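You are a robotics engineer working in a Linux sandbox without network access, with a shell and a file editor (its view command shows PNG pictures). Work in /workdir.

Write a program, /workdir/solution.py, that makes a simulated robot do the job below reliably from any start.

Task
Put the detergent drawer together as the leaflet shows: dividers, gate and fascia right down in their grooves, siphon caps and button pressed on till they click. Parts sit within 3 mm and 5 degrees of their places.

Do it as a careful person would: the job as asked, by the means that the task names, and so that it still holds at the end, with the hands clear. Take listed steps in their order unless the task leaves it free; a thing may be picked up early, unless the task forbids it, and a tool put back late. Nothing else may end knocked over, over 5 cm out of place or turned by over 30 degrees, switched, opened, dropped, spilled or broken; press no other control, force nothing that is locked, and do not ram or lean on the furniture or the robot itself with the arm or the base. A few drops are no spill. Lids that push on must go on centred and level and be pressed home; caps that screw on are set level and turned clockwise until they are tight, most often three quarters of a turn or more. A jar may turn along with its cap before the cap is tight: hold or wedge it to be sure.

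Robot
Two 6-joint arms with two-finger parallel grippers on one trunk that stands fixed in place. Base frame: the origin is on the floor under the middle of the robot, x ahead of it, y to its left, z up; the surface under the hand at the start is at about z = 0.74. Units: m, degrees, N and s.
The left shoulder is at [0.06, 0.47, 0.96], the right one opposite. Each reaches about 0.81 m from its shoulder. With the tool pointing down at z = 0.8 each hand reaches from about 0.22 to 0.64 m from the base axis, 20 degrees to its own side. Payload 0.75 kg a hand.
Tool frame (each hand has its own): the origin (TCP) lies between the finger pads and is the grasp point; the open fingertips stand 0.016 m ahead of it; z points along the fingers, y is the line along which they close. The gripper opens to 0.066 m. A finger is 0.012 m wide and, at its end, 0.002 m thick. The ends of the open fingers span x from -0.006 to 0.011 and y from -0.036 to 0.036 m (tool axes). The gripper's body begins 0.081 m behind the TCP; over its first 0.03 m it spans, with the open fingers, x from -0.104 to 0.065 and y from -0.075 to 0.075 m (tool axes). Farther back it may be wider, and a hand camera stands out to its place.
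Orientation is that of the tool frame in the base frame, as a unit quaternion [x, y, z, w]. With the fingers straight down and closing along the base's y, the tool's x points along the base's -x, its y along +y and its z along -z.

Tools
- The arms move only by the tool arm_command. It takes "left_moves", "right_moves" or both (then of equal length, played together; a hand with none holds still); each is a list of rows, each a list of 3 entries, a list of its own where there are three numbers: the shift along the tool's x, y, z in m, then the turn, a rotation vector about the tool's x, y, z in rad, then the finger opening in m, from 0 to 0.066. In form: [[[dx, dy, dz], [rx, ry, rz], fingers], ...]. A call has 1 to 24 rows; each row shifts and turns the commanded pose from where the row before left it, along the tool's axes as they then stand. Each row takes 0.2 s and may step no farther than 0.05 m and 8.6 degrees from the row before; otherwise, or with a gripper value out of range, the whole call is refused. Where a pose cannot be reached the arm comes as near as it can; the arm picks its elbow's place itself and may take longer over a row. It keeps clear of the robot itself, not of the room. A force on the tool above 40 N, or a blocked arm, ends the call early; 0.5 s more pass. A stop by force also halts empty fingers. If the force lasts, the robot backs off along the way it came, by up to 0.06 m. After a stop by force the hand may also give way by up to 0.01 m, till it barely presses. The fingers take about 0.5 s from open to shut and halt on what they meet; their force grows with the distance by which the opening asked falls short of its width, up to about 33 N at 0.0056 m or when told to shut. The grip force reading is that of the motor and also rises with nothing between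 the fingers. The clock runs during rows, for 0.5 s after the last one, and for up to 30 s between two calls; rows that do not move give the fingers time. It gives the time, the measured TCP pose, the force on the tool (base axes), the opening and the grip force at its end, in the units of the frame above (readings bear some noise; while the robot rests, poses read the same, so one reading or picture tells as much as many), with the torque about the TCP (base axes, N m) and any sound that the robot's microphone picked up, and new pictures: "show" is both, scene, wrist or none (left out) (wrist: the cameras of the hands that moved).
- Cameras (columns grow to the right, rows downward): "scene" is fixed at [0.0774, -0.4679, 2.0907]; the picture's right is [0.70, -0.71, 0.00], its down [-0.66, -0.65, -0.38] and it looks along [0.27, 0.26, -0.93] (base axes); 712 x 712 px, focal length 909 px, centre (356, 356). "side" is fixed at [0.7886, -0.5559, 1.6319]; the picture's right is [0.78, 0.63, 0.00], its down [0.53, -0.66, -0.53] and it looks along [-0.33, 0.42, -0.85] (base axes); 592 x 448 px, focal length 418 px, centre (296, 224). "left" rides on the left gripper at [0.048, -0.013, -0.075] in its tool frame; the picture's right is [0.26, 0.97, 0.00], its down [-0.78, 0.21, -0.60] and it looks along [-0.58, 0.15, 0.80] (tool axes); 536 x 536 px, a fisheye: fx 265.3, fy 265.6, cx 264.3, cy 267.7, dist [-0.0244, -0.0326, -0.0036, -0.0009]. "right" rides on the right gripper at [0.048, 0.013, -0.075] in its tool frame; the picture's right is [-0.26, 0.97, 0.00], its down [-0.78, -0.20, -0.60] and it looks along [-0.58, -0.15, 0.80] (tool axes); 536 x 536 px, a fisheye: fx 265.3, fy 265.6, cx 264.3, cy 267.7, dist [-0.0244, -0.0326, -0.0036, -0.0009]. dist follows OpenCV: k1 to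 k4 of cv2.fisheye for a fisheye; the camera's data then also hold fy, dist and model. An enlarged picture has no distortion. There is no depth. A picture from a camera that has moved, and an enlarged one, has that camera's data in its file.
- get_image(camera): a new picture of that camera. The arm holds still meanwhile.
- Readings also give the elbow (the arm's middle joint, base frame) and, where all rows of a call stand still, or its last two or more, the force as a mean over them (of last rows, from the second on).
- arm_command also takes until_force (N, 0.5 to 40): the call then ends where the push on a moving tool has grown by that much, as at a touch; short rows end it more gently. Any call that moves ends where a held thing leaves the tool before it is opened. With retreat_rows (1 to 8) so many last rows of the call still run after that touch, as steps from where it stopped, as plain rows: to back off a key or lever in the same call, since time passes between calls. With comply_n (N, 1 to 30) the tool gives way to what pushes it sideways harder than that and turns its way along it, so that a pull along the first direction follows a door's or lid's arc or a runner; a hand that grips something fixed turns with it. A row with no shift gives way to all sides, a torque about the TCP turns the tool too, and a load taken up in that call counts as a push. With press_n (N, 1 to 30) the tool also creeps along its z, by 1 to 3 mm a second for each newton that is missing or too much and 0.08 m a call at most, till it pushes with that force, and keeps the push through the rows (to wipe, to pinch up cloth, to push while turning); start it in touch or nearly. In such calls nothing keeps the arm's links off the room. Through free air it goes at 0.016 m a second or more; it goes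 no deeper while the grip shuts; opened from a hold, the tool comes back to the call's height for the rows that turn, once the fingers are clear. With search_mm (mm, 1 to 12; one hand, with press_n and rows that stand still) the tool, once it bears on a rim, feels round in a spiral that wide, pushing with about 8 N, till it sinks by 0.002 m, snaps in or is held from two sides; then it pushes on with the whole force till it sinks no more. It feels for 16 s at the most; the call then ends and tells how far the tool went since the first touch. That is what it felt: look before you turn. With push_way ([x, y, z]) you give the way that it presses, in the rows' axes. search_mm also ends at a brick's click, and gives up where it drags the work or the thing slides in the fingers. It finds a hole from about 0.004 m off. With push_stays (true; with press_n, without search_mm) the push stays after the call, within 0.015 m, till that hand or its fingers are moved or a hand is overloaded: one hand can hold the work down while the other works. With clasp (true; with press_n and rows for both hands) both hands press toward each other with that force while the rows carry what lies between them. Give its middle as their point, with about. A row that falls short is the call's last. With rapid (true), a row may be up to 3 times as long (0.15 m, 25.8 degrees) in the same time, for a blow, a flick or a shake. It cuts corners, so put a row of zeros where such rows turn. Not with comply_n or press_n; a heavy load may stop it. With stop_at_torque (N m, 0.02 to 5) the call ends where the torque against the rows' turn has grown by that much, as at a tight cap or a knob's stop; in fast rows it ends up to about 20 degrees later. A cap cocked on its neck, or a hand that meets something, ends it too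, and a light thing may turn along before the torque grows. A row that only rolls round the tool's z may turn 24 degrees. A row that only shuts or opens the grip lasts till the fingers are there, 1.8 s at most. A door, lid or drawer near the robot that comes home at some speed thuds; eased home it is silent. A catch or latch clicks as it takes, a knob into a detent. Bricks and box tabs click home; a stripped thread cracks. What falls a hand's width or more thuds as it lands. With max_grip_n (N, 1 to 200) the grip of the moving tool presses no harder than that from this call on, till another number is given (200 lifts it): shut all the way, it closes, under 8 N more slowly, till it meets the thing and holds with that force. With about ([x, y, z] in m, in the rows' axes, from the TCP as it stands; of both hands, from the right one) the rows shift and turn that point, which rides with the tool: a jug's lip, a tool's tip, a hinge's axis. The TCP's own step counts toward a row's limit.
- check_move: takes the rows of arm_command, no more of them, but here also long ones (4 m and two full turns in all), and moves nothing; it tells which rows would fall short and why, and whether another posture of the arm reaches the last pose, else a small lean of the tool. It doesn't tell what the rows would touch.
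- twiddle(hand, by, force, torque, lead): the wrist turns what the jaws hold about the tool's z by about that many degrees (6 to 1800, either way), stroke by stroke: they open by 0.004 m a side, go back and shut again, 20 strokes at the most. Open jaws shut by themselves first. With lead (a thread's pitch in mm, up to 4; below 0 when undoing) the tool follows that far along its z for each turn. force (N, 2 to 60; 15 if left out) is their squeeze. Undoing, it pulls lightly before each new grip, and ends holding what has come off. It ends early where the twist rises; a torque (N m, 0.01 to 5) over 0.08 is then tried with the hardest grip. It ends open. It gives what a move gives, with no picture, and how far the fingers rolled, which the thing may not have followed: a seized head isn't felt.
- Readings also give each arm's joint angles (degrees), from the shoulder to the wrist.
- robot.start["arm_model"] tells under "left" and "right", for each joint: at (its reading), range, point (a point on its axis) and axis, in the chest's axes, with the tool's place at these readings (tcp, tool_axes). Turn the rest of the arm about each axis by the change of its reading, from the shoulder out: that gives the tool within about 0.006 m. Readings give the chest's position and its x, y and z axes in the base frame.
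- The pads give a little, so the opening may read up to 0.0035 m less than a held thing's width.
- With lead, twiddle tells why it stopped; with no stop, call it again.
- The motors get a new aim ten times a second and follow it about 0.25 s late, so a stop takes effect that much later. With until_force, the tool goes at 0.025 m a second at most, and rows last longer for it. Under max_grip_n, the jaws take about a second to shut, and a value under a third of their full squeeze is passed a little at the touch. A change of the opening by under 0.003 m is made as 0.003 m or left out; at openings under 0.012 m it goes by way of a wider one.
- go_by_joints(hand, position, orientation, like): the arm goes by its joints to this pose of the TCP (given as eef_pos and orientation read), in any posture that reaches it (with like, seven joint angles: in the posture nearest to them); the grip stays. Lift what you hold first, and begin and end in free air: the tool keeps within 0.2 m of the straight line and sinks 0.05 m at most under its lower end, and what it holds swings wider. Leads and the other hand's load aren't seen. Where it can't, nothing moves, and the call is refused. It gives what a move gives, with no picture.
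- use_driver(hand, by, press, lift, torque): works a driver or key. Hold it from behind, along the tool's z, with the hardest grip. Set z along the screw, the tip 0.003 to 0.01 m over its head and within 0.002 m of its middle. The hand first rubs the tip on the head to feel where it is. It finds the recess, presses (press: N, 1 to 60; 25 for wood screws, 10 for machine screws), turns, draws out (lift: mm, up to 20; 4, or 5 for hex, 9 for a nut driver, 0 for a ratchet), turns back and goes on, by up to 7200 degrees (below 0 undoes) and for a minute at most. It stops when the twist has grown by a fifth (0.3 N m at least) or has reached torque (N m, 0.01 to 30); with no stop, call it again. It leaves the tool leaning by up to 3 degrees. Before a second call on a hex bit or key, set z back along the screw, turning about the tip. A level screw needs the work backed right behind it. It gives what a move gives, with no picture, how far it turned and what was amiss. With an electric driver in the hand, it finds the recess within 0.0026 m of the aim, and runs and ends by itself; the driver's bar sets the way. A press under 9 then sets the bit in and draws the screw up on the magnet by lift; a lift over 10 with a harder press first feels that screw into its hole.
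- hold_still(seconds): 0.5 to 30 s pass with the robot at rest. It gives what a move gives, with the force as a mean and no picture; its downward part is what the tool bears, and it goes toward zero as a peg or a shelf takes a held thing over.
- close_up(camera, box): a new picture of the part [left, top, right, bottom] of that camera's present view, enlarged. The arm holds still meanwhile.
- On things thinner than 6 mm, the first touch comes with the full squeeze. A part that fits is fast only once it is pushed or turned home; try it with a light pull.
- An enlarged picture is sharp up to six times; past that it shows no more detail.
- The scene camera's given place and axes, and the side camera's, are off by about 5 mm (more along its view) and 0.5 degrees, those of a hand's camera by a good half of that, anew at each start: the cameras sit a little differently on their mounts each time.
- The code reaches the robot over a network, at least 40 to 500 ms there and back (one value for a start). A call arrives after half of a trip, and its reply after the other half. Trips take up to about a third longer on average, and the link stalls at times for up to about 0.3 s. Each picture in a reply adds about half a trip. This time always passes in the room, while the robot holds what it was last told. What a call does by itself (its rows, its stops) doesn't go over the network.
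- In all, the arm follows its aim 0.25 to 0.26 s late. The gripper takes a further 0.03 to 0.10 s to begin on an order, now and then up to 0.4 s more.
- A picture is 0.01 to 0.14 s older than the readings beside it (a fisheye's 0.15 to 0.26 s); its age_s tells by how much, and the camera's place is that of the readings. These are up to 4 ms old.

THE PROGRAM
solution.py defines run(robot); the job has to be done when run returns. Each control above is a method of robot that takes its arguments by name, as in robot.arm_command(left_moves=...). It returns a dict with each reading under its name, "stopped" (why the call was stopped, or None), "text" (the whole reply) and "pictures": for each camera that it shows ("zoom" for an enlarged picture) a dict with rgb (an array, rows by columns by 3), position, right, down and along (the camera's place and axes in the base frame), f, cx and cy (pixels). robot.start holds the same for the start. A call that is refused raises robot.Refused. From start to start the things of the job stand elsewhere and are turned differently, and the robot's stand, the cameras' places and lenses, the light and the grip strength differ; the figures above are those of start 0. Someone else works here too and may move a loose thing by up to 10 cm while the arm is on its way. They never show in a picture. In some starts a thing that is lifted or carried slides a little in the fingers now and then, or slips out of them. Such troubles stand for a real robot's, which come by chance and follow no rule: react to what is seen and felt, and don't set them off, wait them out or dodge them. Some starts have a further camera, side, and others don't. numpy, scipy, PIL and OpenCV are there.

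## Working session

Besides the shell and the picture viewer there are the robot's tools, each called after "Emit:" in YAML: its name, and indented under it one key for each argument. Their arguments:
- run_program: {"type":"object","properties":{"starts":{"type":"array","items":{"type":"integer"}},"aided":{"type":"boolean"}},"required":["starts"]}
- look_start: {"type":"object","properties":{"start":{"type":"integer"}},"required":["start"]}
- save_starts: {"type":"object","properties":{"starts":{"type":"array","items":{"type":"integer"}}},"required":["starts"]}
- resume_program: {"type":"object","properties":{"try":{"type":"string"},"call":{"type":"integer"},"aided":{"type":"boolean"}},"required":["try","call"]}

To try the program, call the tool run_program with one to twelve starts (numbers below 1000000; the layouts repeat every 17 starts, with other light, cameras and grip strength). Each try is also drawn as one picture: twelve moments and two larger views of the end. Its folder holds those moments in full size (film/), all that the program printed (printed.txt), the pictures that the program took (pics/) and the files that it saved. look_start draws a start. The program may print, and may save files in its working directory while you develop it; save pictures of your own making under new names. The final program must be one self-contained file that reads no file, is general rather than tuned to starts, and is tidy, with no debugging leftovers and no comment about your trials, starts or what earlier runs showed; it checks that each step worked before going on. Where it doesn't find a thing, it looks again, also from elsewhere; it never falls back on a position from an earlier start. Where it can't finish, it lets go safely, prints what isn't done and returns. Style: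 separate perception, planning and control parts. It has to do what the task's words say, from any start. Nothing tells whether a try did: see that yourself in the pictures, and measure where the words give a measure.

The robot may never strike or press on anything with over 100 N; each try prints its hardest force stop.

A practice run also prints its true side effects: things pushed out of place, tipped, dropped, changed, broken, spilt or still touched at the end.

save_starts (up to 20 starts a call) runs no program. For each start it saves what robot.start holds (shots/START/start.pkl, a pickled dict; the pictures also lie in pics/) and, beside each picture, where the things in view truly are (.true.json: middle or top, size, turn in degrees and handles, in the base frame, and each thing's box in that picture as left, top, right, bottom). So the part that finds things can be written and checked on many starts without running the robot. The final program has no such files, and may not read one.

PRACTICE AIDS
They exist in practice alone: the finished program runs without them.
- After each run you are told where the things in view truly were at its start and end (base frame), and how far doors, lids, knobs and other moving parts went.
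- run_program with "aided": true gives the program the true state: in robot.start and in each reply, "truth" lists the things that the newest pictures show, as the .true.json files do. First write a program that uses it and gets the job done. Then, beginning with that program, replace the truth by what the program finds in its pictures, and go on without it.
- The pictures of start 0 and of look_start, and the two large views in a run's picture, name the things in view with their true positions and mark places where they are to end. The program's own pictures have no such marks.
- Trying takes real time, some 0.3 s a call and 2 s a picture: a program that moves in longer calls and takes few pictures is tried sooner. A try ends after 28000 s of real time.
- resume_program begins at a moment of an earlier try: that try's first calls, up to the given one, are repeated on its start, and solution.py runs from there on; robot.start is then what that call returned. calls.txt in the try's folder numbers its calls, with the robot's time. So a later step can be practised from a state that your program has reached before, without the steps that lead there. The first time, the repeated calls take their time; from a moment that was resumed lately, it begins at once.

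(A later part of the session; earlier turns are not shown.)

View /workdir/view/a.png

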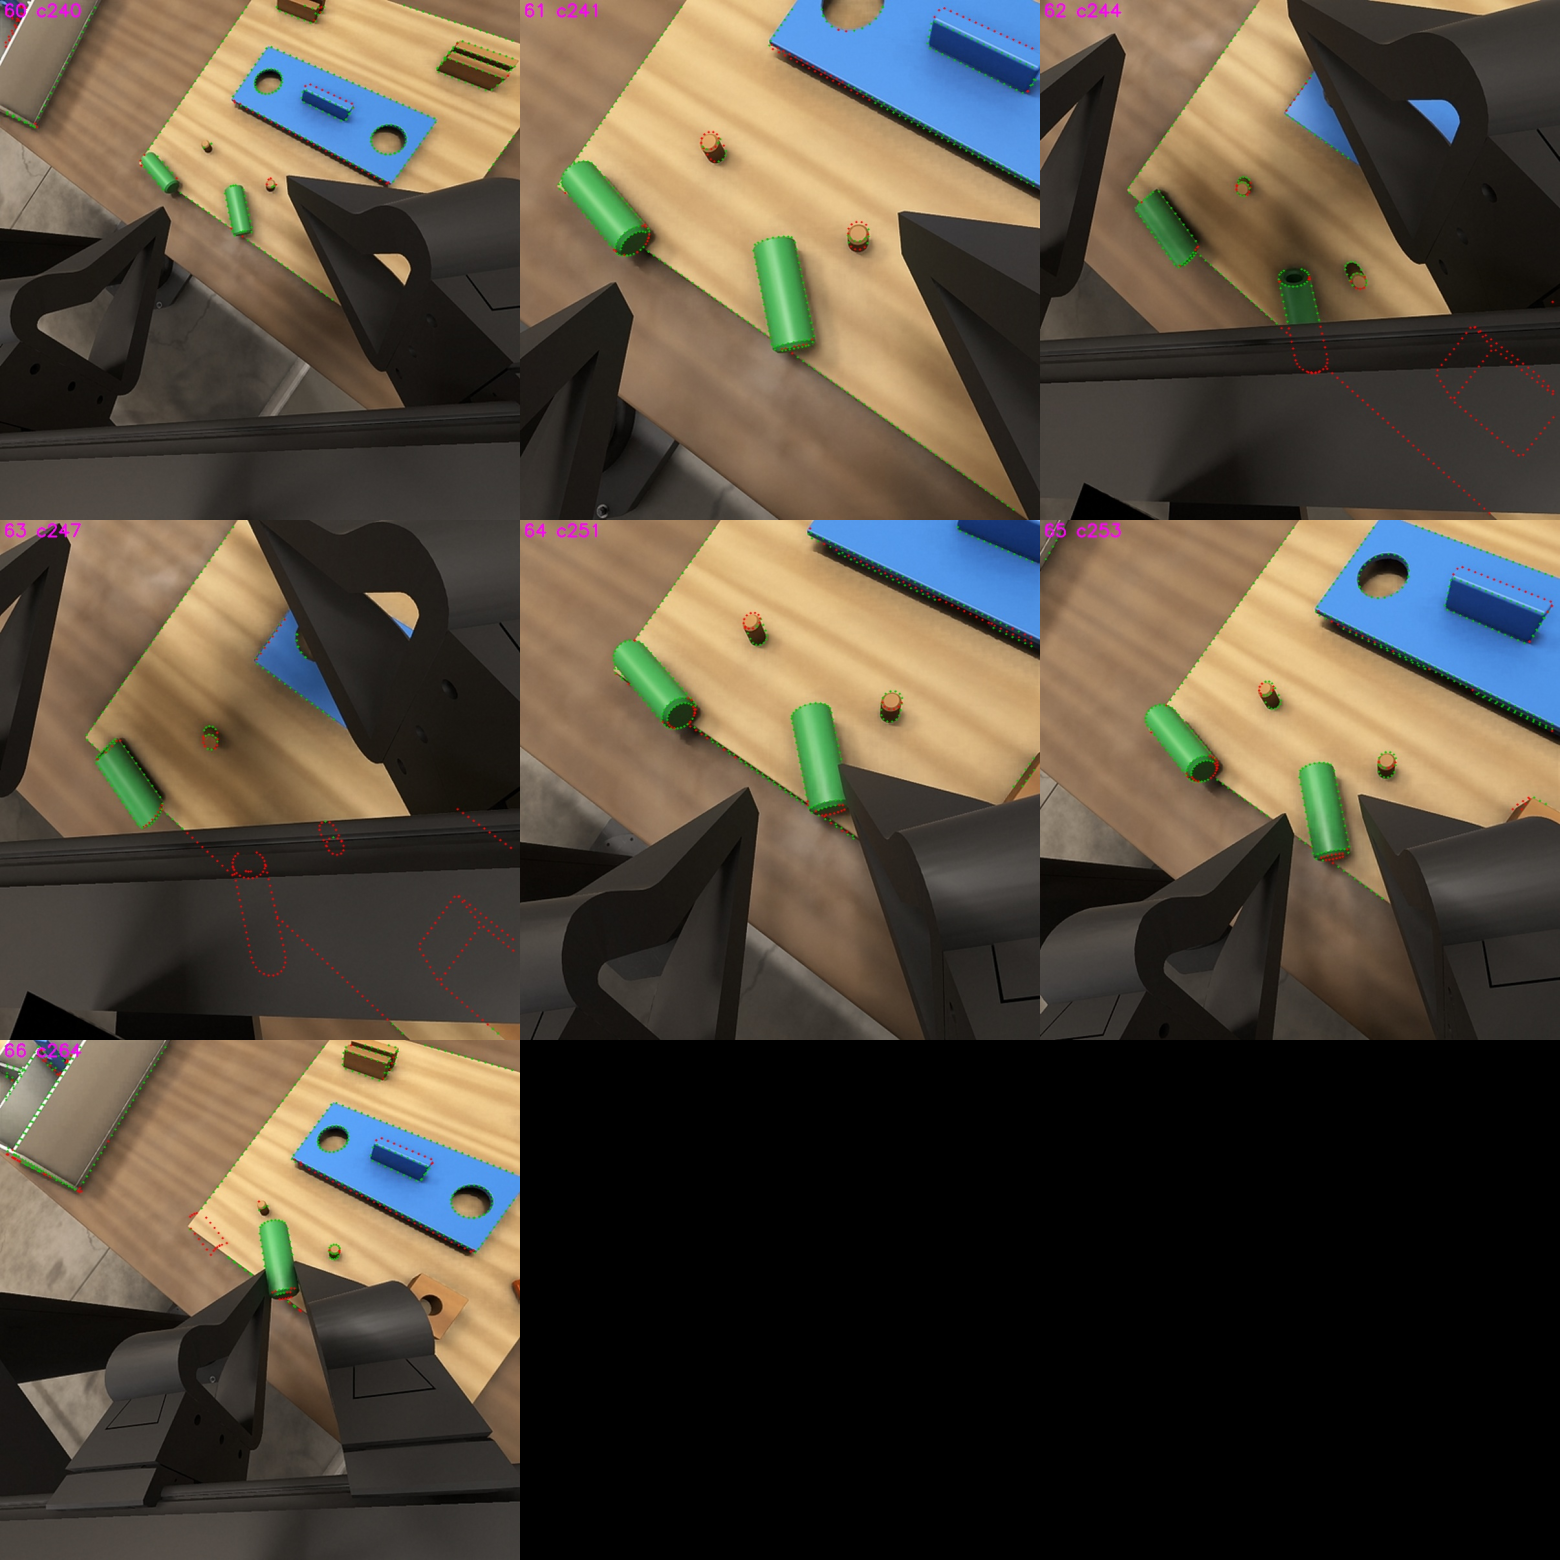

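```bash
cd /workdir && X='XXXX' W=200 tools/n.sh 063_start173 247 264; cat src/60_arm.py; sed -n 1,60p tools/dev.py
```

```text
[247 529s] look 63 [ 0.48 0.02 0.06 -0. 0.03 0.01] sipho:0.26 cover:0.57 cap:0.00 cap:0.76
[247 529s] take cap right -4.18 lean 44.0 [ 5.8 -0. 38.76] 0.016 0.013
[251 537s] look 64 [-0.5 -1.07 0.37 0.12 0.26 0.09] sipho:0.63 cover:0.75 cap:0.73 cap:0.73
[252 539s] aim [-1.52 0.89 0.01 0.27 -0.19 0.06] [-1.9 0.7 2.8]
[253 539s] look 65 [ 0.45 -0.33 -0.76 -0.25 -0.04 -0.26] sipho:0.69 cover:0.76 cap:0.72 cap:0.70
[254 542s] aim [-1.85 -0.49 -0.71 -0.08 0.25 -0.48] [-6.3 -1. 12.4]
[255 544s] aim [-1.53 1.12 -0.77 -0.04 0.5 0.27] [-3.7 0. 9.6]
[256 546s] aim [ 1.4 0.13 -1.04 0.35 -0.01 0.12] [-2.4 1.3 5.5]
[257 548s] aim [-1.56 -0.72 -0.63 -0.17 0.59 -0.46] [-2.7 -0.1 9.1]
[258 549s] gripped [-2.65 0.85 -1.59] 0.014
[259 551s] SOUND ['heard: thud, thud']
[260 551s] hangs 19 [61. 38. 0. 23. 60. 0. 0. 0. 1. 0.]
[262 554s] hangs 37 [102. -0. -0. 20. 102. 0. 1. 1. 1. 0.]
[264 554s] lengthwise drawer [-4.18 -0.03] [ 6. 9. 13. 27. 29. 24. 16. 12. 11. 8. 6.]
[264 554s] in hand [ 3.39 -0.09 1.23 0.17 -2.11 0.49]
[264 554s] look 66 [-1.29 -4.3 -0.63 0.22 0.05 0.19] drawe:0.62 sipho:0.71 cover:0.71 gate:0.51 cap:0.74 cap:0.00 long :0.45
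# ======================================================================================
# Control: one arm
# ======================================================================================

class Arm:
    """Moves one tool to true poses, through its calibration and against its joints' friction."""

    def __init__(self, robot, side):
        self.robot, self.side = robot, side
        start, model = robot.start, robot.start["arm_model"][side]
        self.kinematics = Kinematics(model, np.array(start["chest position"]))
        reading = pose(start[side + "_eef_pos"], Rotation.from_matrix(np.transpose(model["tool_axes"])).as_matrix())
        self.q = self.kinematics.solve(reading)
        self.calibration = Calibration(self.kinematics, self.q)
        self.frame = Frame(reading)
        self.camera = HandCamera(robot, side, self.frame, reading)
        self.command, self.anchored, self.reply = reading, False, start
        self.opening = self.width = min(start[side + "_width"], WIDEST)
        self.holds, self.held_width, self.heard_click, self.trim = None, 0.0, False, np.zeros(6)
        inward = rot(Z, -92 if side == "left" else 92)
        self.rest = pose(self.kinematics.shoulder + inward @ (0.25, 0, 0.11), inward @ DOWN)
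        self.bound_for, self.snags, self.partner, self.ways = self.rest, [], None, np.zeros(6)

    def tool(self):
        return self.frame.T

    def view(self, points):
        view = self.camera.view(points, self.width)
        view.blockers.append(Body(hand_shapes(self.partner.width), self.partner.frame))
        return view

    def loosen(self):
        """Lets fits move the tool as far as the calibration is in doubt; tells that covariance."""
        doubt = self.calibration.uncertainty()
        self.frame.expected, self.frame.information = self.tool().copy(), np.linalg.inv(doubt)
        return doubt

    def force(self):
        return np.array(self.reply.get(self.side + "_mean force", self.reply[self.side + "_wrist_force"]))

    def take_reading(self, reading):
        self.q = self.kinematics.solve(reading)
        self.calibration.move_to(self.q)
        self.frame.T = self.calibration.true_pose(self.q)

    def reading_for(self, T):
        return self.kinematics.forward(self.calibration.joints_for(T))

    def _read(self, reply):
        self.reply, self.width = reply, reply[self.side + "_width"]
        self.heard_click |= any(line.startswith("heard") and ("snap" in line or "click" in line)
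                                for line in reply["text"].splitlines())
        if "heard" in reply["text"]: note("SOUND", [l for l in reply["text"].splitlines() if "heard" in l])  #DEV
        R = Rotation.from_quat(reply[self.side + "_orientation"]).as_matrix()
        self.take_reading(pose(reply[self.side + "_eef_pos"], R))

    def _call(self, rows, **options):
        """Plays rows, and raises Trouble unless they ran to their end."""
        self._read(self.robot.arm_command(**{self.side + "_moves": rows}, **options))
        if self.reply["stopped"] or "out of reach" in self.reply["text"]:
            note("STOPPED", self.side, self.reply["stopped"], self.force(), [l for l in self.reply["text"].splitlines() if "reach" in l])  #DEV
            self.command, self.anchored = self.kinematics.forward(self.q), False
            raise Trouble("the %s arm was stopped: %s" % (self.side, self.reply["stopped"] or "out of reach"))

    def has(self, width):
        """Whether the shut fingers hold something about that wide."""
        return max(0.0007, width - 0.0045) < self.width < width + 0.003

    def send(self, commands, **options):
        """Takes the commanded pose through these poses, one a row as far as their steps allow."""
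        rows, ends = [], [self.command]
        for goal in commands:
            start = ends[-1]
            distance, angle = gap(start, goal)
            count = int(max(distance / 0.048, angle / 8.3)) + 1
            for k in range(count):
                end = between(start, goal, (k + 1) / count)
                step = np.round(difference(ends[-1], end), 4)
                rows.append([step[:3].tolist(), step[3:].tolist(), self.opening])
                ends.append(nudged(ends[-1], step))
        for first in range(0, len(rows), 24):
            self.command = ends[min(first + 24, len(rows))]
            self._call(rows[first:first + 24], **options)

    def grip(self, opening):
        self.opening = float(np.clip(opening, 0, WIDEST))
        self.send([self.command] * 2)

    def softness(self, q):
        """For each joint: how far it sags from its command, and how far friction makes it trail."""
        T, points, _ = self.kinematics.links(q)
        lever = norm((0.6 * points[3] + 0.4 * T[:3, 3] - points[0])[:2])
        return (np.radians([0, 2.5 * lever - 0.2, 0.5, 0, 0.05, 0]),
                np.radians([0.12, 1.3 * lever + 0.08, 0.4, 0.15, 0.15, 0.05]))

    def anchor(self):
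        """Gives the arm its present pose as an absolute command, from which rows can be counted."""
        T = self.kinematics.forward(self.q - self.softness(self.q)[0])
        self._read(self.robot.go_by_joints(hand=self.side, position=T[:3, 3].tolist(),
                                           orientation=Rotation.from_matrix(T[:3, :3]).as_quat().tolist(),
                                           like=self.reply[self.side + "_joint angles"]))
        self.command, self.anchored = T, True

    def can_follow(self, path):
        return self.kinematics.slack(np.array(path), 9).min() >= min(1.5, self.kinematics.slack(self.q, 9) - 1)

    def follow(self, path, ease=True, exact=True):
        """Goes through joint postures, one a row, and then eases the strain on the joints."""
        end, path = self.kinematics.forward(path[-1]), self.kinematics.drawn_in(path)
        if exact and not close_to(end, self.kinematics.forward(path[-1]), 0.001, 0.5):
            raise Trouble("the %s arm does not reach so far" % self.side)
        ways = np.clip(np.diff(np.vstack([self.q, path]), axis=0) * len(path) / np.radians(0.06), -1, 1)
        strained = [(self.q, 0.7 * ways[0]), *zip(path, ways)]
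        if ease:
            strained += [strained[-1]] * 2 + [(path[-1], 0)]
        commands, self.ways = [], strained[-1][1]
        for q, way in strained:
            sag, drag = self.softness(q)
            commands.append(self.kinematics.forward(q - sag + way * drag))
        self.send(commands)

    def line(self, goal, speed=0.06, exact=True):
        """Takes the tool along a straight line, at about this speed."""
        start = self.tool()
        distance, angle = gap(start, goal)
        count = int(max(distance, np.radians(angle) * 0.25) / (0.2 * speed)) + 1
        path = [self.calibration.joints_for(between(start, goal, (k + 1) / count)) for k in range(count)]
        self.follow(path, exact=exact)

    def lift(self, height, speed=0.06):
        """Raises the tool, as nearly straight up as the arm can."""
        self.line(shifted(self.tool(), height * Z), speed, exact=False)

    def aim(self, goal, way, point, gain, back=0.012):
        """Backs off, comes onto the goal along a way, and trims the next try by the miss of a point of the tool."""
        target = turned(shifted(goal, self.trim[:3]), exp_rot(self.trim[3:]), apply(goal, point) + self.trim[:3])
        distances = np.r_[back, np.linspace(back, 0, int(back / 0.003) + 1)]
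        self.follow([self.calibration.joints_for(shifted(target, -d * way)) for d in distances], ease=False)
        miss = np.r_[apply(goal, point) - apply(self.tool(), point), log_rot(goal[:3, :3] @ self.tool()[:3, :3].T)]
        note("  aim", miss / MM_DEG, self.force())  #DEV
        most = MM_DEG * (6, 6, 6, 1.8, 1.8, 1.8)
        self.trim = np.clip(self.trim + gain * miss, -most, most)
        return miss[:3]

    def as_read(self, shift):
        return self.reading_for(shifted(self.tool(), shift))[:3, 3] - self.reading_for(self.tool())[:3, 3]

    def advance(self, shift, speed=0.01):
        """Goes on by a shift, leaving the strain as it is in all joints that need not turn back."""
        turn = self.calibration.joints_for(shifted(self.tool(), shift)) - self.calibration.joints_for(self.tool())
        change = np.where(np.abs(turn) > np.radians(0.06), np.sign(turn) - self.ways, 0)
        start = nudged(self.command, self.kinematics.jacobian(self.q) @ (0.8 * change * self.softness(self.q)[1]))
        shift, self.ways = self.as_read(shift), self.ways + change
        count = int(norm(shift) / (0.2 * speed)) + 1
        self.send([shifted(start, shift * (k + 1) / count) for k in range(count)])

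    def press(self, force, seconds):
        """Pushes straight down with this force."""
        way = self.as_read(-0.01 * Z)
        self.anchored = False
        self.send([self.command] * int(seconds / 0.2), press_n=force,
                  push_way=unit(way @ self.command[:3, :3]).tolist())
import glob, json, os, sys, pickle
import numpy as np, cv2
np.set_printoptions(precision=3,suppress=True,linewidth=170)
def load_src(upto='99'):
    g={'__name__':'sol'}
    for f in sorted(glob.glob('/workdir/src/*.py')):
        if os.path.basename(f)[:2]<=upto: exec(compile(open(f).read(),f,'exec'),g)
    g.pop('__name__');return g
def pic(path):
    d=json.load(open(path[:-4]+'.json'));d['rgb']=cv2.imread(path)[:,:,::-1].copy();d['path']=path
    return d
def campose(p):
    T=np.eye(4);R=np.c_[p['right'],p['down'],p['along']];u,_,v=np.linalg.svd(R);T[:3,:3]=u@v;T[:3,3]=p['position'];return T
def draw(view,groups,scale=1,crop=None):
    im=cv2.resize(view.rgb[:,:,::-1],None,fx=scale,fy=scale,interpolation=cv2.INTER_CUBIC)
    for g in groups:
        if g.view is not view: continue
        T=g.body.frame.world();px=view.project(g.points@T[:3,:3].T+T[:3,3]);s=g.support(1.2*g.pitch)
        for p,q in zip(px,s):
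            c=(0,200,0) if q>0.4 else (0,0,255)
            cv2.circle(im,tuple(int(v) for v in ((p+0.5)*scale-0.5)*16),int(16*max(1,scale*0.6)),c,-1,cv2.LINE_AA,4)
    return im
def readlog(run):
    out=[];f=open(run+'/log.pkl','rb')
    while True:
        try: out.append(pickle.load(f))
        except EOFError: return out
sys.path.insert(0,'/workdir/tools')
from mont import mont
def looks(run,detail=False):
    """yield (n, record, picture) for each stored look"""
    L=readlog(run);files=sorted(glob.glob(run+'/pics/*_zoom.png'),key=lambda f:int(os.path.basename(f).split('_')[0]))
    off=len(open(run+'/calls.txt').readlines())-(len(L)-1);zooms=[i+off for i,e in enumerate(L) if e[0]=='close_up'];files=files[-len(zooms):]
    for f in sorted(glob.glob(run+'/look*.pkl')):
        d=pickle.load(open(f,'rb'));two=os.path.exists(f[:-4]+'d.jpg')
        if d['call'] in zooms and len(files)==len(zooms) and (two or not detail): yield int(f[-7:-4]),d,files[zooms.index(d['call'])-(two and not detail)]
class Replay:
    """fake robot that hands out the stored pictures of a run from a call on"""
    Refused=KeyError
    def __init__(s,run,call):
        s.L=readlog(run);s.i=call;s.start=s.L[0][2]
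        zf=sorted(glob.glob(run+'/pics/*_zoom.png'),key=lambda f:int(os.path.basename(f).split('_')[0]))
        sf=sorted(glob.glob(run+'/pics/*_scene.png'),key=lambda f:int(os.path.basename(f).split('_')[0]))
        zi=[i for i,e in enumerate(s.L) if e[0]=='close_up'];si=[i for i,e in enumerate(s.L) if e[0]=='get_image']
        s.files=dict(zip(zi[::-1],zf[::-1]));s.files.update(zip(si[::-1],sf[::-1]));s.surveys=si
    def nxt(s,name,key):
        s.i+=1
        while s.L[s.i][0]!=name: s.i+=1
        r=dict(s.L[s.i][2]);p=dict(r['pictures'][key]);p['rgb']=cv2.imread(s.files[s.i])[:,:,::-1].copy();r['pictures']={key:p};return r
    def get_image(s,camera): return s.nxt('get_image',camera)
    def close_up(s,camera,box): return s.nxt('close_up','zoom')
def state(G,run,call):
    G["Thing"].astray=False
    class R:
        Refused=KeyError
    return G['restore'](R(),'/workdir/runs/%s/state%03d.pkl'%(run,call))
```

```bash
cd /workdir && cat src/05_dev.py && cat src/50_planning.py && ls shots | wc -l
```

```text
import pickle as _pickle, time as _time  #DEV
np.set_printoptions(precision=2, suppress=True, linewidth=200)  #DEV
_dev = dict(n=0, calls=0, f=None, on=False, t=0)  #DEV
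def note(*words):  #DEV
    if _dev['on']:  #DEV
        _dev['f'] = _dev['f'] or open('notes.txt', 'w')  #DEV
        print('[%d %ds]' % (_dev['calls'], _dev['t']), *words, file=_dev['f'], flush=True)  #DEV
def show(views, outcome, arm, seen):  #DEV
    if not _dev['on']: return  #DEV
    _dev['n'] += 1  #DEV
    for view, tag in zip(views, ('', 'd', 'e')):  #DEV
        k = 1.5 if view.size[0] < 800 else 1  #DEV
        im = cv2.resize(np.clip(view.rgb[:, :, ::-1], 0, 255).astype(np.uint8), None, fx=k, fy=k, interpolation=cv2.INTER_CUBIC)  #DEV
        for g in outcome.groups:  #DEV
            for p, q in zip(view.project(apply(g.body.frame.world(), g.points)), g.support(1.2 * g.pitch)) if g.view is view else ():  #DEV
                cv2.circle(im, tuple(int(v) for v in ((p + 0.5) * k - 0.5) * 16), 18, (0, 200, 0) if q > 0.4 else (0, 0, 255), -1, cv2.LINE_AA, 4)  #DEV
        cv2.putText(im, '%d c%d' % (_dev['n'], _dev['calls']), (5, 25), 0, 0.9, (255, 0, 255), 2)  #DEV
        cv2.imwrite('look%03d%s.jpg' % (_dev['n'], tag), im)  #DEV
    _pickle.dump(dict(call=_dev['calls'], things=[(t.name, t.pose(), t.held, t.seated) for t in seen], camera=view.frame.world(), tool=arm and arm.tool(), width=arm and arm.width, f=view.f, centre=view.centre), open('look%03d.pkl' % _dev['n'], 'wb'))  #DEV
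    note('look', _dev['n'], arm and difference(arm.frame.expected, arm.frame.T) / MM_DEG, ' '.join('%s:%.2f' % (t.name[:5], t.score) for t in seen if outcome.amount(t) > 8))  #DEV
class Log:  #DEV
    def __init__(s, robot):  #DEV
        s.r = robot; s.start = robot.start; s.Refused = robot.Refused; s.f = open('log.pkl', 'wb'); _dev['on'] = True  #DEV
        s.dump('start', {}, robot.start)  #DEV
    def dump(s, name, kw, r):  #DEV
        d = dict(r); d['pictures'] = {k: {a: b for a, b in v.items() if a != 'rgb'} for k, v in r.get('pictures', {}).items()}  #DEV
        _pickle.dump((name, kw, d, _time.time()), s.f); s.f.flush(); _dev['t'] = r.get('time', _dev['t'])  #DEV
    def __getattr__(s, name):  #DEV
        def f(**kw):  #DEV
            r = getattr(s.r, name)(**kw); _dev['calls'] += 1; s.dump(name, kw, r)  #DEV
            return r  #DEV
        return f  #DEV
def checkpoint(job, label='', **extra):  #DEV
    if not _dev['on']: return  #DEV
    class P(_pickle.Pickler):  #DEV
        def persistent_id(s, o):  #DEV
            if isinstance(o, Log): return ('robot', 0)  #DEV
            if isinstance(o, type) and globals().get(o.__name__) is o and o.__module__ == Log.__module__: return ('class', o.__name__)  #DEV
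            if isinstance(o, Kind): return ('kind', [k for k, v in KINDS.items() if v is o][0])  #DEV
            if isinstance(o, list):  #DEV
                for k, v in KINDS.items():  #DEV
                    if v.solids is o: return ('solids', k)  #DEV
    with open('state%03d.pkl' % _dev['calls'], 'wb') as f: P(f, 2).dump((job, extra, _dev['calls'], _dev['n']))  #DEV
    note('checkpoint', label)  #DEV
def restore(robot, path):  #DEV
    class U(_pickle.Unpickler):  #DEV
        def persistent_load(s, p):  #DEV
            return robot if p[0] == 'robot' else globals().get(p[1], Job) if p[0] == 'class' else KINDS[p[1]] if p[0] == 'kind' else KINDS[p[1]].solids  #DEV
    job, extra, _dev['calls'], _dev['n'] = U(open(path, 'rb')).load()  #DEV
    return job, extra  #DEV
# ======================================================================================
# Planning
# ======================================================================================

class Relief:
    """How high things stand over each spot of the table."""

    LOW, SHAPE = np.array([-0.1, -0.9]), (1100, 1700)

    def __init__(self, bodies):
        self.bodies, self.height = bodies, np.full(self.SHAPE, TABLE, np.float32)
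        for body in bodies:
            for solid in body.solids:
                self._add(solid, body.frame.world())
        self._grown = {}

    def _add(self, solid, T):
        corners = (apply(T, solid.corners)[:, :2] - self.LOW) / MM
        low = np.clip(np.floor(corners.min(0)), 0, self.SHAPE).astype(int)
        high = np.clip(np.ceil(corners.max(0)) + 1, 0, self.SHAPE).astype(int)
        spots = np.moveaxis(np.mgrid[low[0]:high[0], low[1]:high[1]], 0, -1) * MM + self.LOW
        normals = solid.normals @ T[:3, :3].T
        room = solid.offsets + normals @ T[:3, 3] - spots @ normals[:, :2].T
        slope = np.where(np.abs(normals[:, 2]) < 1e-6, 1e-6, normals[:, 2])
        top, bottom = (room / slope)[..., slope > 0].min(-1), (room / slope)[..., slope < 0].max(-1)
        patch = self.height[low[0]:high[0], low[1]:high[1]]
        patch[:] = np.where(top >= bottom, np.maximum(patch, top), patch)

    def under(self, points, margin):
        """The greatest height within so many millimetres of each point."""
        if margin not in self._grown:
            disc = cv2.getStructuringElement(cv2.MORPH_ELLIPSE, (2 * margin + 1,) * 2)
            self._grown[margin] = cv2.dilate(self.height, disc)
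        cells = np.clip(np.rint((points[..., :2] - self.LOW) / MM).astype(int), 0, np.array(self.SHAPE) - 1)
        return self._grown[margin][cells[..., 0], cells[..., 1]]

    def overlap(self, poses, points, margin):
        """For each pose, how far these points of it must rise to be clear."""
        placed = points @ np.swapaxes(poses[:, :3, :3], 1, 2) + poses[:, None, :3, 3]
        return (self.under(placed, margin) - placed[..., 2]).max(1)

    def rise(self, tools, openings, margin):
        """For each tool pose, how far the gripper must rise to be clear, by a margin in millimetres."""
        gaps = np.broadcast_to(openings, len(tools))[:, None, None] / 2 * FINGER_SIDES[:, None] * Y
        return np.maximum(self.overlap(tools, FINGER_POINTS + gaps, margin), self.hand_rise(tools, margin))

    def hand_rise(self, tools, margin):
        """The same for the gripper's body alone, which is less surely placed than its fingers."""
        return self.overlap(tools, HAND_POINTS, 7 + min(3 * margin, 13)) + (1 + min(2 * margin, 15)) * MM


MARGINS = (1, 2, 4)
LEAST_SLACK = 4.5
ROOM_TO_LEAVE = 0.010


def lean(tools):
    return np.degrees(np.arccos(np.clip(-tools[..., 2, 2], -1, 1)))


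def trunk_clearance(arm, tools):
    """How far the hand stays from the bar in front of the trunk and from its arm's own foot."""
    x, y, z = np.moveaxis(tools[:, :3, :3] @ HAND_CORNERS.T + tools[:, :3, 3:], 1, 0)
    radius = np.hypot(x - arm.kinematics.shoulder[0], y - arm.kinematics.shoulder[1])
    bar = np.minimum(np.maximum(x - 0.185, z - 0.85), np.maximum(x - 0.13, z - 0.92))
    return np.minimum(bar, np.maximum(radius - 0.11, z - 0.95)).min(1)


def reach_quality(arm, tools):
    """From 0 for poses that the arm takes with ease, down to -inf for those out of its reach.

    Poses at which something has gone wrong before count as harder.
    """
    poses = tools.reshape(-1, 4, 4)
    quality = np.full(len(poses), -np.inf)
    slack = arm.kinematics.slack(arm.calibration.rough_joints_for(poses))
    rows = np.flatnonzero(slack > LEAST_SLACK)
    poses = poses[rows]
    clearance = trunk_clearance(arm, poses)
    poses[:, 2, 3] += 0.05
    slack = np.minimum(slack[rows], arm.kinematics.slack(arm.calibration.rough_joints_for(poses)))
    strain = 3 * ((1 - ramp(slack, 8, 22)) ** 2 + 1 - ramp(slack, LEAST_SLACK, 8) + (1 - ramp(clearance, 0, 0.03)) ** 2)
    for snag in arm.snags:
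        alike = (poses[:, :3, :3] * snag[:3, :3]).sum((1, 2)) > 1 + 2 * np.cos(np.radians(12))
        strain += 1.5 * (alike & (norm(poses[:, :3, 3] - snag[:3, 3], axis=1) < 0.05))
    quality[rows] = np.where((slack > LEAST_SLACK) & (clearance > 0), -strain, -np.inf)
    return quality.reshape(tools.shape[:-2]) - (lean(tools) / 50) ** 2


def level_enough(tools, most=62):
    return (lean(tools) < most) & (np.abs(tools[..., 2, 1]) < 0.62)


def taking_quality(tools, grips, around, with_it, slope=0.0):
    """How freely the gripper gets to these grips on a thing with that slope; around is the relief without it."""
    quality = np.full(len(tools), -np.inf)
    rows = np.flatnonzero(level_enough(tools))
    for margin in MARGINS:
        if len(rows):
            wide = grips.widths[rows] + grips.rooms[rows]
            rise = with_it.rise(tools[rows], wide, margin) - slope * (margin + 1) * MM
            rise = np.maximum(rise, around.rise(tools[rows], grips.widths[rows], margin))
            rows = rows[rise < 0.0007]
            quality[rows] = -2.0 / margin
    return quality - grips.penalties - 4 * np.abs(tools[:, 2, 1])


def leaving_quality(tools, widths, around, limit, most_lean=62):
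    """How freely the gripper can let go at these poses or at most limit above them, and how far above."""
    quality, height = np.full(len(tools), -np.inf), np.zeros(len(tools))
    rows = np.flatnonzero(level_enough(tools, most_lean))
    for margin in MARGINS:
        if len(rows):
            rise = np.max([around.rise(tools[rows], widths[rows] + room, margin) for room in (0, ROOM_TO_LEAVE)], 0)
            rows, rise = rows[rise < limit], np.maximum(rise[rise < limit], 0)
            value = -2.0 / margin - 1.5 * rise / limit
            better = value > quality[rows]
            quality[rows[better]], height[rows[better]] = value[better], rise[better]
    return quality, height


def sight_quality(arm, name, grips):
    """How well the hand's camera sees the foot of a thing held so.

    The fascia hides its channels from the front, and the button its stem from above.
    """
    kind = KINDS[name]
    foot = kind.corners[kind.corners[:, 2] < kind.corners[:, 2].min() + 0.007]
    points = (foot - grips.poses[:, None, :3, 3]) @ grips.poses[:, :3, :3]
    eye, axis = arm.camera.nominal[:3, 3], arm.camera.nominal[:3, 2]
    rays = unit(points - eye)
    ahead = np.cross(rays, FINGERTIP + 0.005 * X - eye)[..., 1] < 0
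    angle = np.where(ahead, np.degrees(np.arccos(rays @ axis)), 90).min(1)
    seen_from = placed(grips.poses, eye[None])[:, 0]
    hidden = {"fascia": 6 * (seen_from[:, 0] < -0.006), "button": 1.5 * ramp(unit(seen_from)[:, 2], 0.8, 0.92)}
    return np.where(grips.seats, -4 * ramp(angle, 35, 60) - hidden.get(name, 0), -np.inf)


class Choice:
    """The grips with which an arm can take a thing, or the one with which it holds it."""

    def __init__(self, arm, thing, grips, quality):
        self.arm, self.thing, self.grips, self.quality = arm, thing, grips, quality

    def tools(self, goal):
        """The tool's poses for each of the thing's turns at the goal (rows) and each grip."""
        return (goal @ self.thing.kind.twins)[:, None] @ self.grips.poses

    def leaving(self, goal, relief, limit):
        tools = self.tools(goal)
        widths = np.tile(self.grips.widths, len(tools))
        found = leaving_quality(tools.reshape(-1, 4, 4), widths, relief, limit, 78 if self.thing.held else 62)
        return [values.reshape(tools.shape[:2]) for values in found]


def choices_for(arms, things, bodies):
    """All ways to come by one of these things; one that is in a hand already leaves no other."""
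    for arm in arms:
        if arm.holds in things:
            grip = gather([(inverse(arm.holds.frame.T), arm.width + 0.001, 0.0, 0.0, arm.holds.may_seat)])
            return [Choice(arm, arm.holds, grip, np.zeros(1))]
    found, with_it = [], Relief(bodies)
    for thing in things:
        grips = GRIPS[thing.name]
        tools = thing.pose() @ grips.poses
        around, slope = Relief([body for body in bodies if body is not thing]), norm(log_rot(level(thing.pose())))
        free = taking_quality(tools, grips, around, with_it, slope)
        for arm in arms:
            quality = (free + reach_quality(arm, tools)).reshape(thing.kind.turns, -1)
            usable = np.flatnonzero(quality.max(0) > -np.inf)
            rows = quality.argmax(0)[usable] * quality.shape[1] + usable
            if len(rows) and (not arm.holds or arm.holds.name == thing.name):
                found.append(Choice(arm, thing, grips[rows], quality.ravel()[rows]))
    return found


class Plan:
    """Which arm takes a thing with which grip, and where the thing is to go."""

    def __init__(self, quality, choice, index, goal):
        self.quality, self.arm, self.thing, self.goal = quality, choice.arm, choice.thing, goal
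        self.grip, self.width, self.room, _, self.seats = choice.grips[index].columns


def plan_move(choices, goal, relief, limit, by_sight=True):
    """The best way to bring one of the things to a pose, or to let it go at most limit above; or None."""
    best = None
    for choice in choices:
        quality = choice.quality + choice.leaving(goal, relief, limit)[0]
        quality += reach_quality(choice.arm, choice.tools(goal))
        if by_sight:
            quality += sight_quality(choice.arm, choice.thing.name, choice.grips)
        twin, index = np.unravel_index(quality.argmax(), quality.shape)
        if quality.max() > (best.quality if best else -np.inf):
            best = Plan(quality.max(), choice, index, goal @ choice.thing.kind.twins[twin])
    return best


def pressing_tools(arm, tops, yaws):
    """Poses that put the shut fingertips on these points, leaning away from the shoulder, and their quality."""
    outward = unit((tops - arm.kinematics.shoulder) * (1, 1, 0))
    tilts = np.radians([0, 6, 12, 18, 25, 35])
    leans = Rotation.from_rotvec((np.cross(outward, Z)[:, None] * tilts[:, None]).reshape(-1, 3)).as_matrix()
    turns = (leans[:, None] @ np.array([rot(Z, yaw) @ DOWN for yaw in yaws])).reshape(len(tops), -1, 3, 3)
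    tools = np.tile(np.eye(4), turns.shape[:2] + (1, 1))
    tools[..., :3, :3], tools[..., :3, 3] = turns, tops[:, None] - turns @ FINGERTIP
    return tools, reach_quality(arm, tools) - (lean(tools) / 12) ** 2


def plan_press(arms, thing, relief):
    """The arm and the tool's pose that best press on a thing's top; on a plate the fingertips lie across it."""
    best, top = (-np.inf, None, None), apply(thing.pose(), thing.kind.top)
    across = thing.pose()[:3, 1] * (thing.name not in ("cap", "button"))
    for arm in arms:
        tools, quality = (a[0] for a in pressing_tools(arm, top[None] + 0.003 * Z, ALL_ROUND))
        quality -= 300 * np.maximum(relief.rise(tools, 0, 3), 0) + np.abs(tools[:, 2, 1])
        quality -= 0.1 * np.abs(arm.kinematics.solve(tools) - arm.q).sum(1)
        quality += 2 * np.abs(tools[:, :3, 0] @ across)
        if quality.max() > best[0]:
            best = quality.max(), arm, tools[quality.argmax()]
    if not best[1]:
        raise Trouble("the %s is out of reach" % thing.name)
    return best[1:]


def plan_way(arm, goal, relief):
    """Joint postures that take the tool, and what it holds, up, across and down to a pose."""
    def postures(a, b):
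        count = int(np.abs((b - a) / np.radians([6, 5, 6, 7, 7, 7.5])).max()) + 1
        return [a + (b - a) * (k + 1) / count for k in range(count)]

    def upright(a, b):
        count = int(abs(b[2, 3] - a[2, 3]) / 0.02) + 1
        return [arm.calibration.joints_for(between(a, b, (k + 1) / count)) for k in range(count)]

    start, best = arm.tool(), (-np.inf, None)
    lowest = min(start[2, 3], goal[2, 3])
    for height in np.arange(lowest, max(TABLE + 0.3, lowest + 0.01), 0.02):
        first, last = (shifted(T, Z * max(height - T[2, 3], 0)) for T in (start, goal))
        across = postures(arm.calibration.joints_for(first), arm.calibration.joints_for(last))
        tools = np.array([first] + [arm.calibration.true_pose(q) for q in across])
        tools = np.array([between(a, b, share) for a, b in zip(tools, tools[1:]) for share in (0, 0.5)] + [last])
        rise = relief.rise(tools, arm.opening, 14)
        if arm.holds:
            rise = np.maximum(rise, relief.overlap(tools @ arm.holds.frame.T, arm.holds.kind.skin, 14))
        way = upright(start, first) * int(height > start[2, 3]) + across
        way += upright(last, goal) * int(height > goal[2, 3])
        best = max(best, (-rise.max() - 10 * (not arm.can_follow(way)), way), key=lambda offer: offer[0])
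        if best[0] > 0.025:
            break
    return best[1]
17
```

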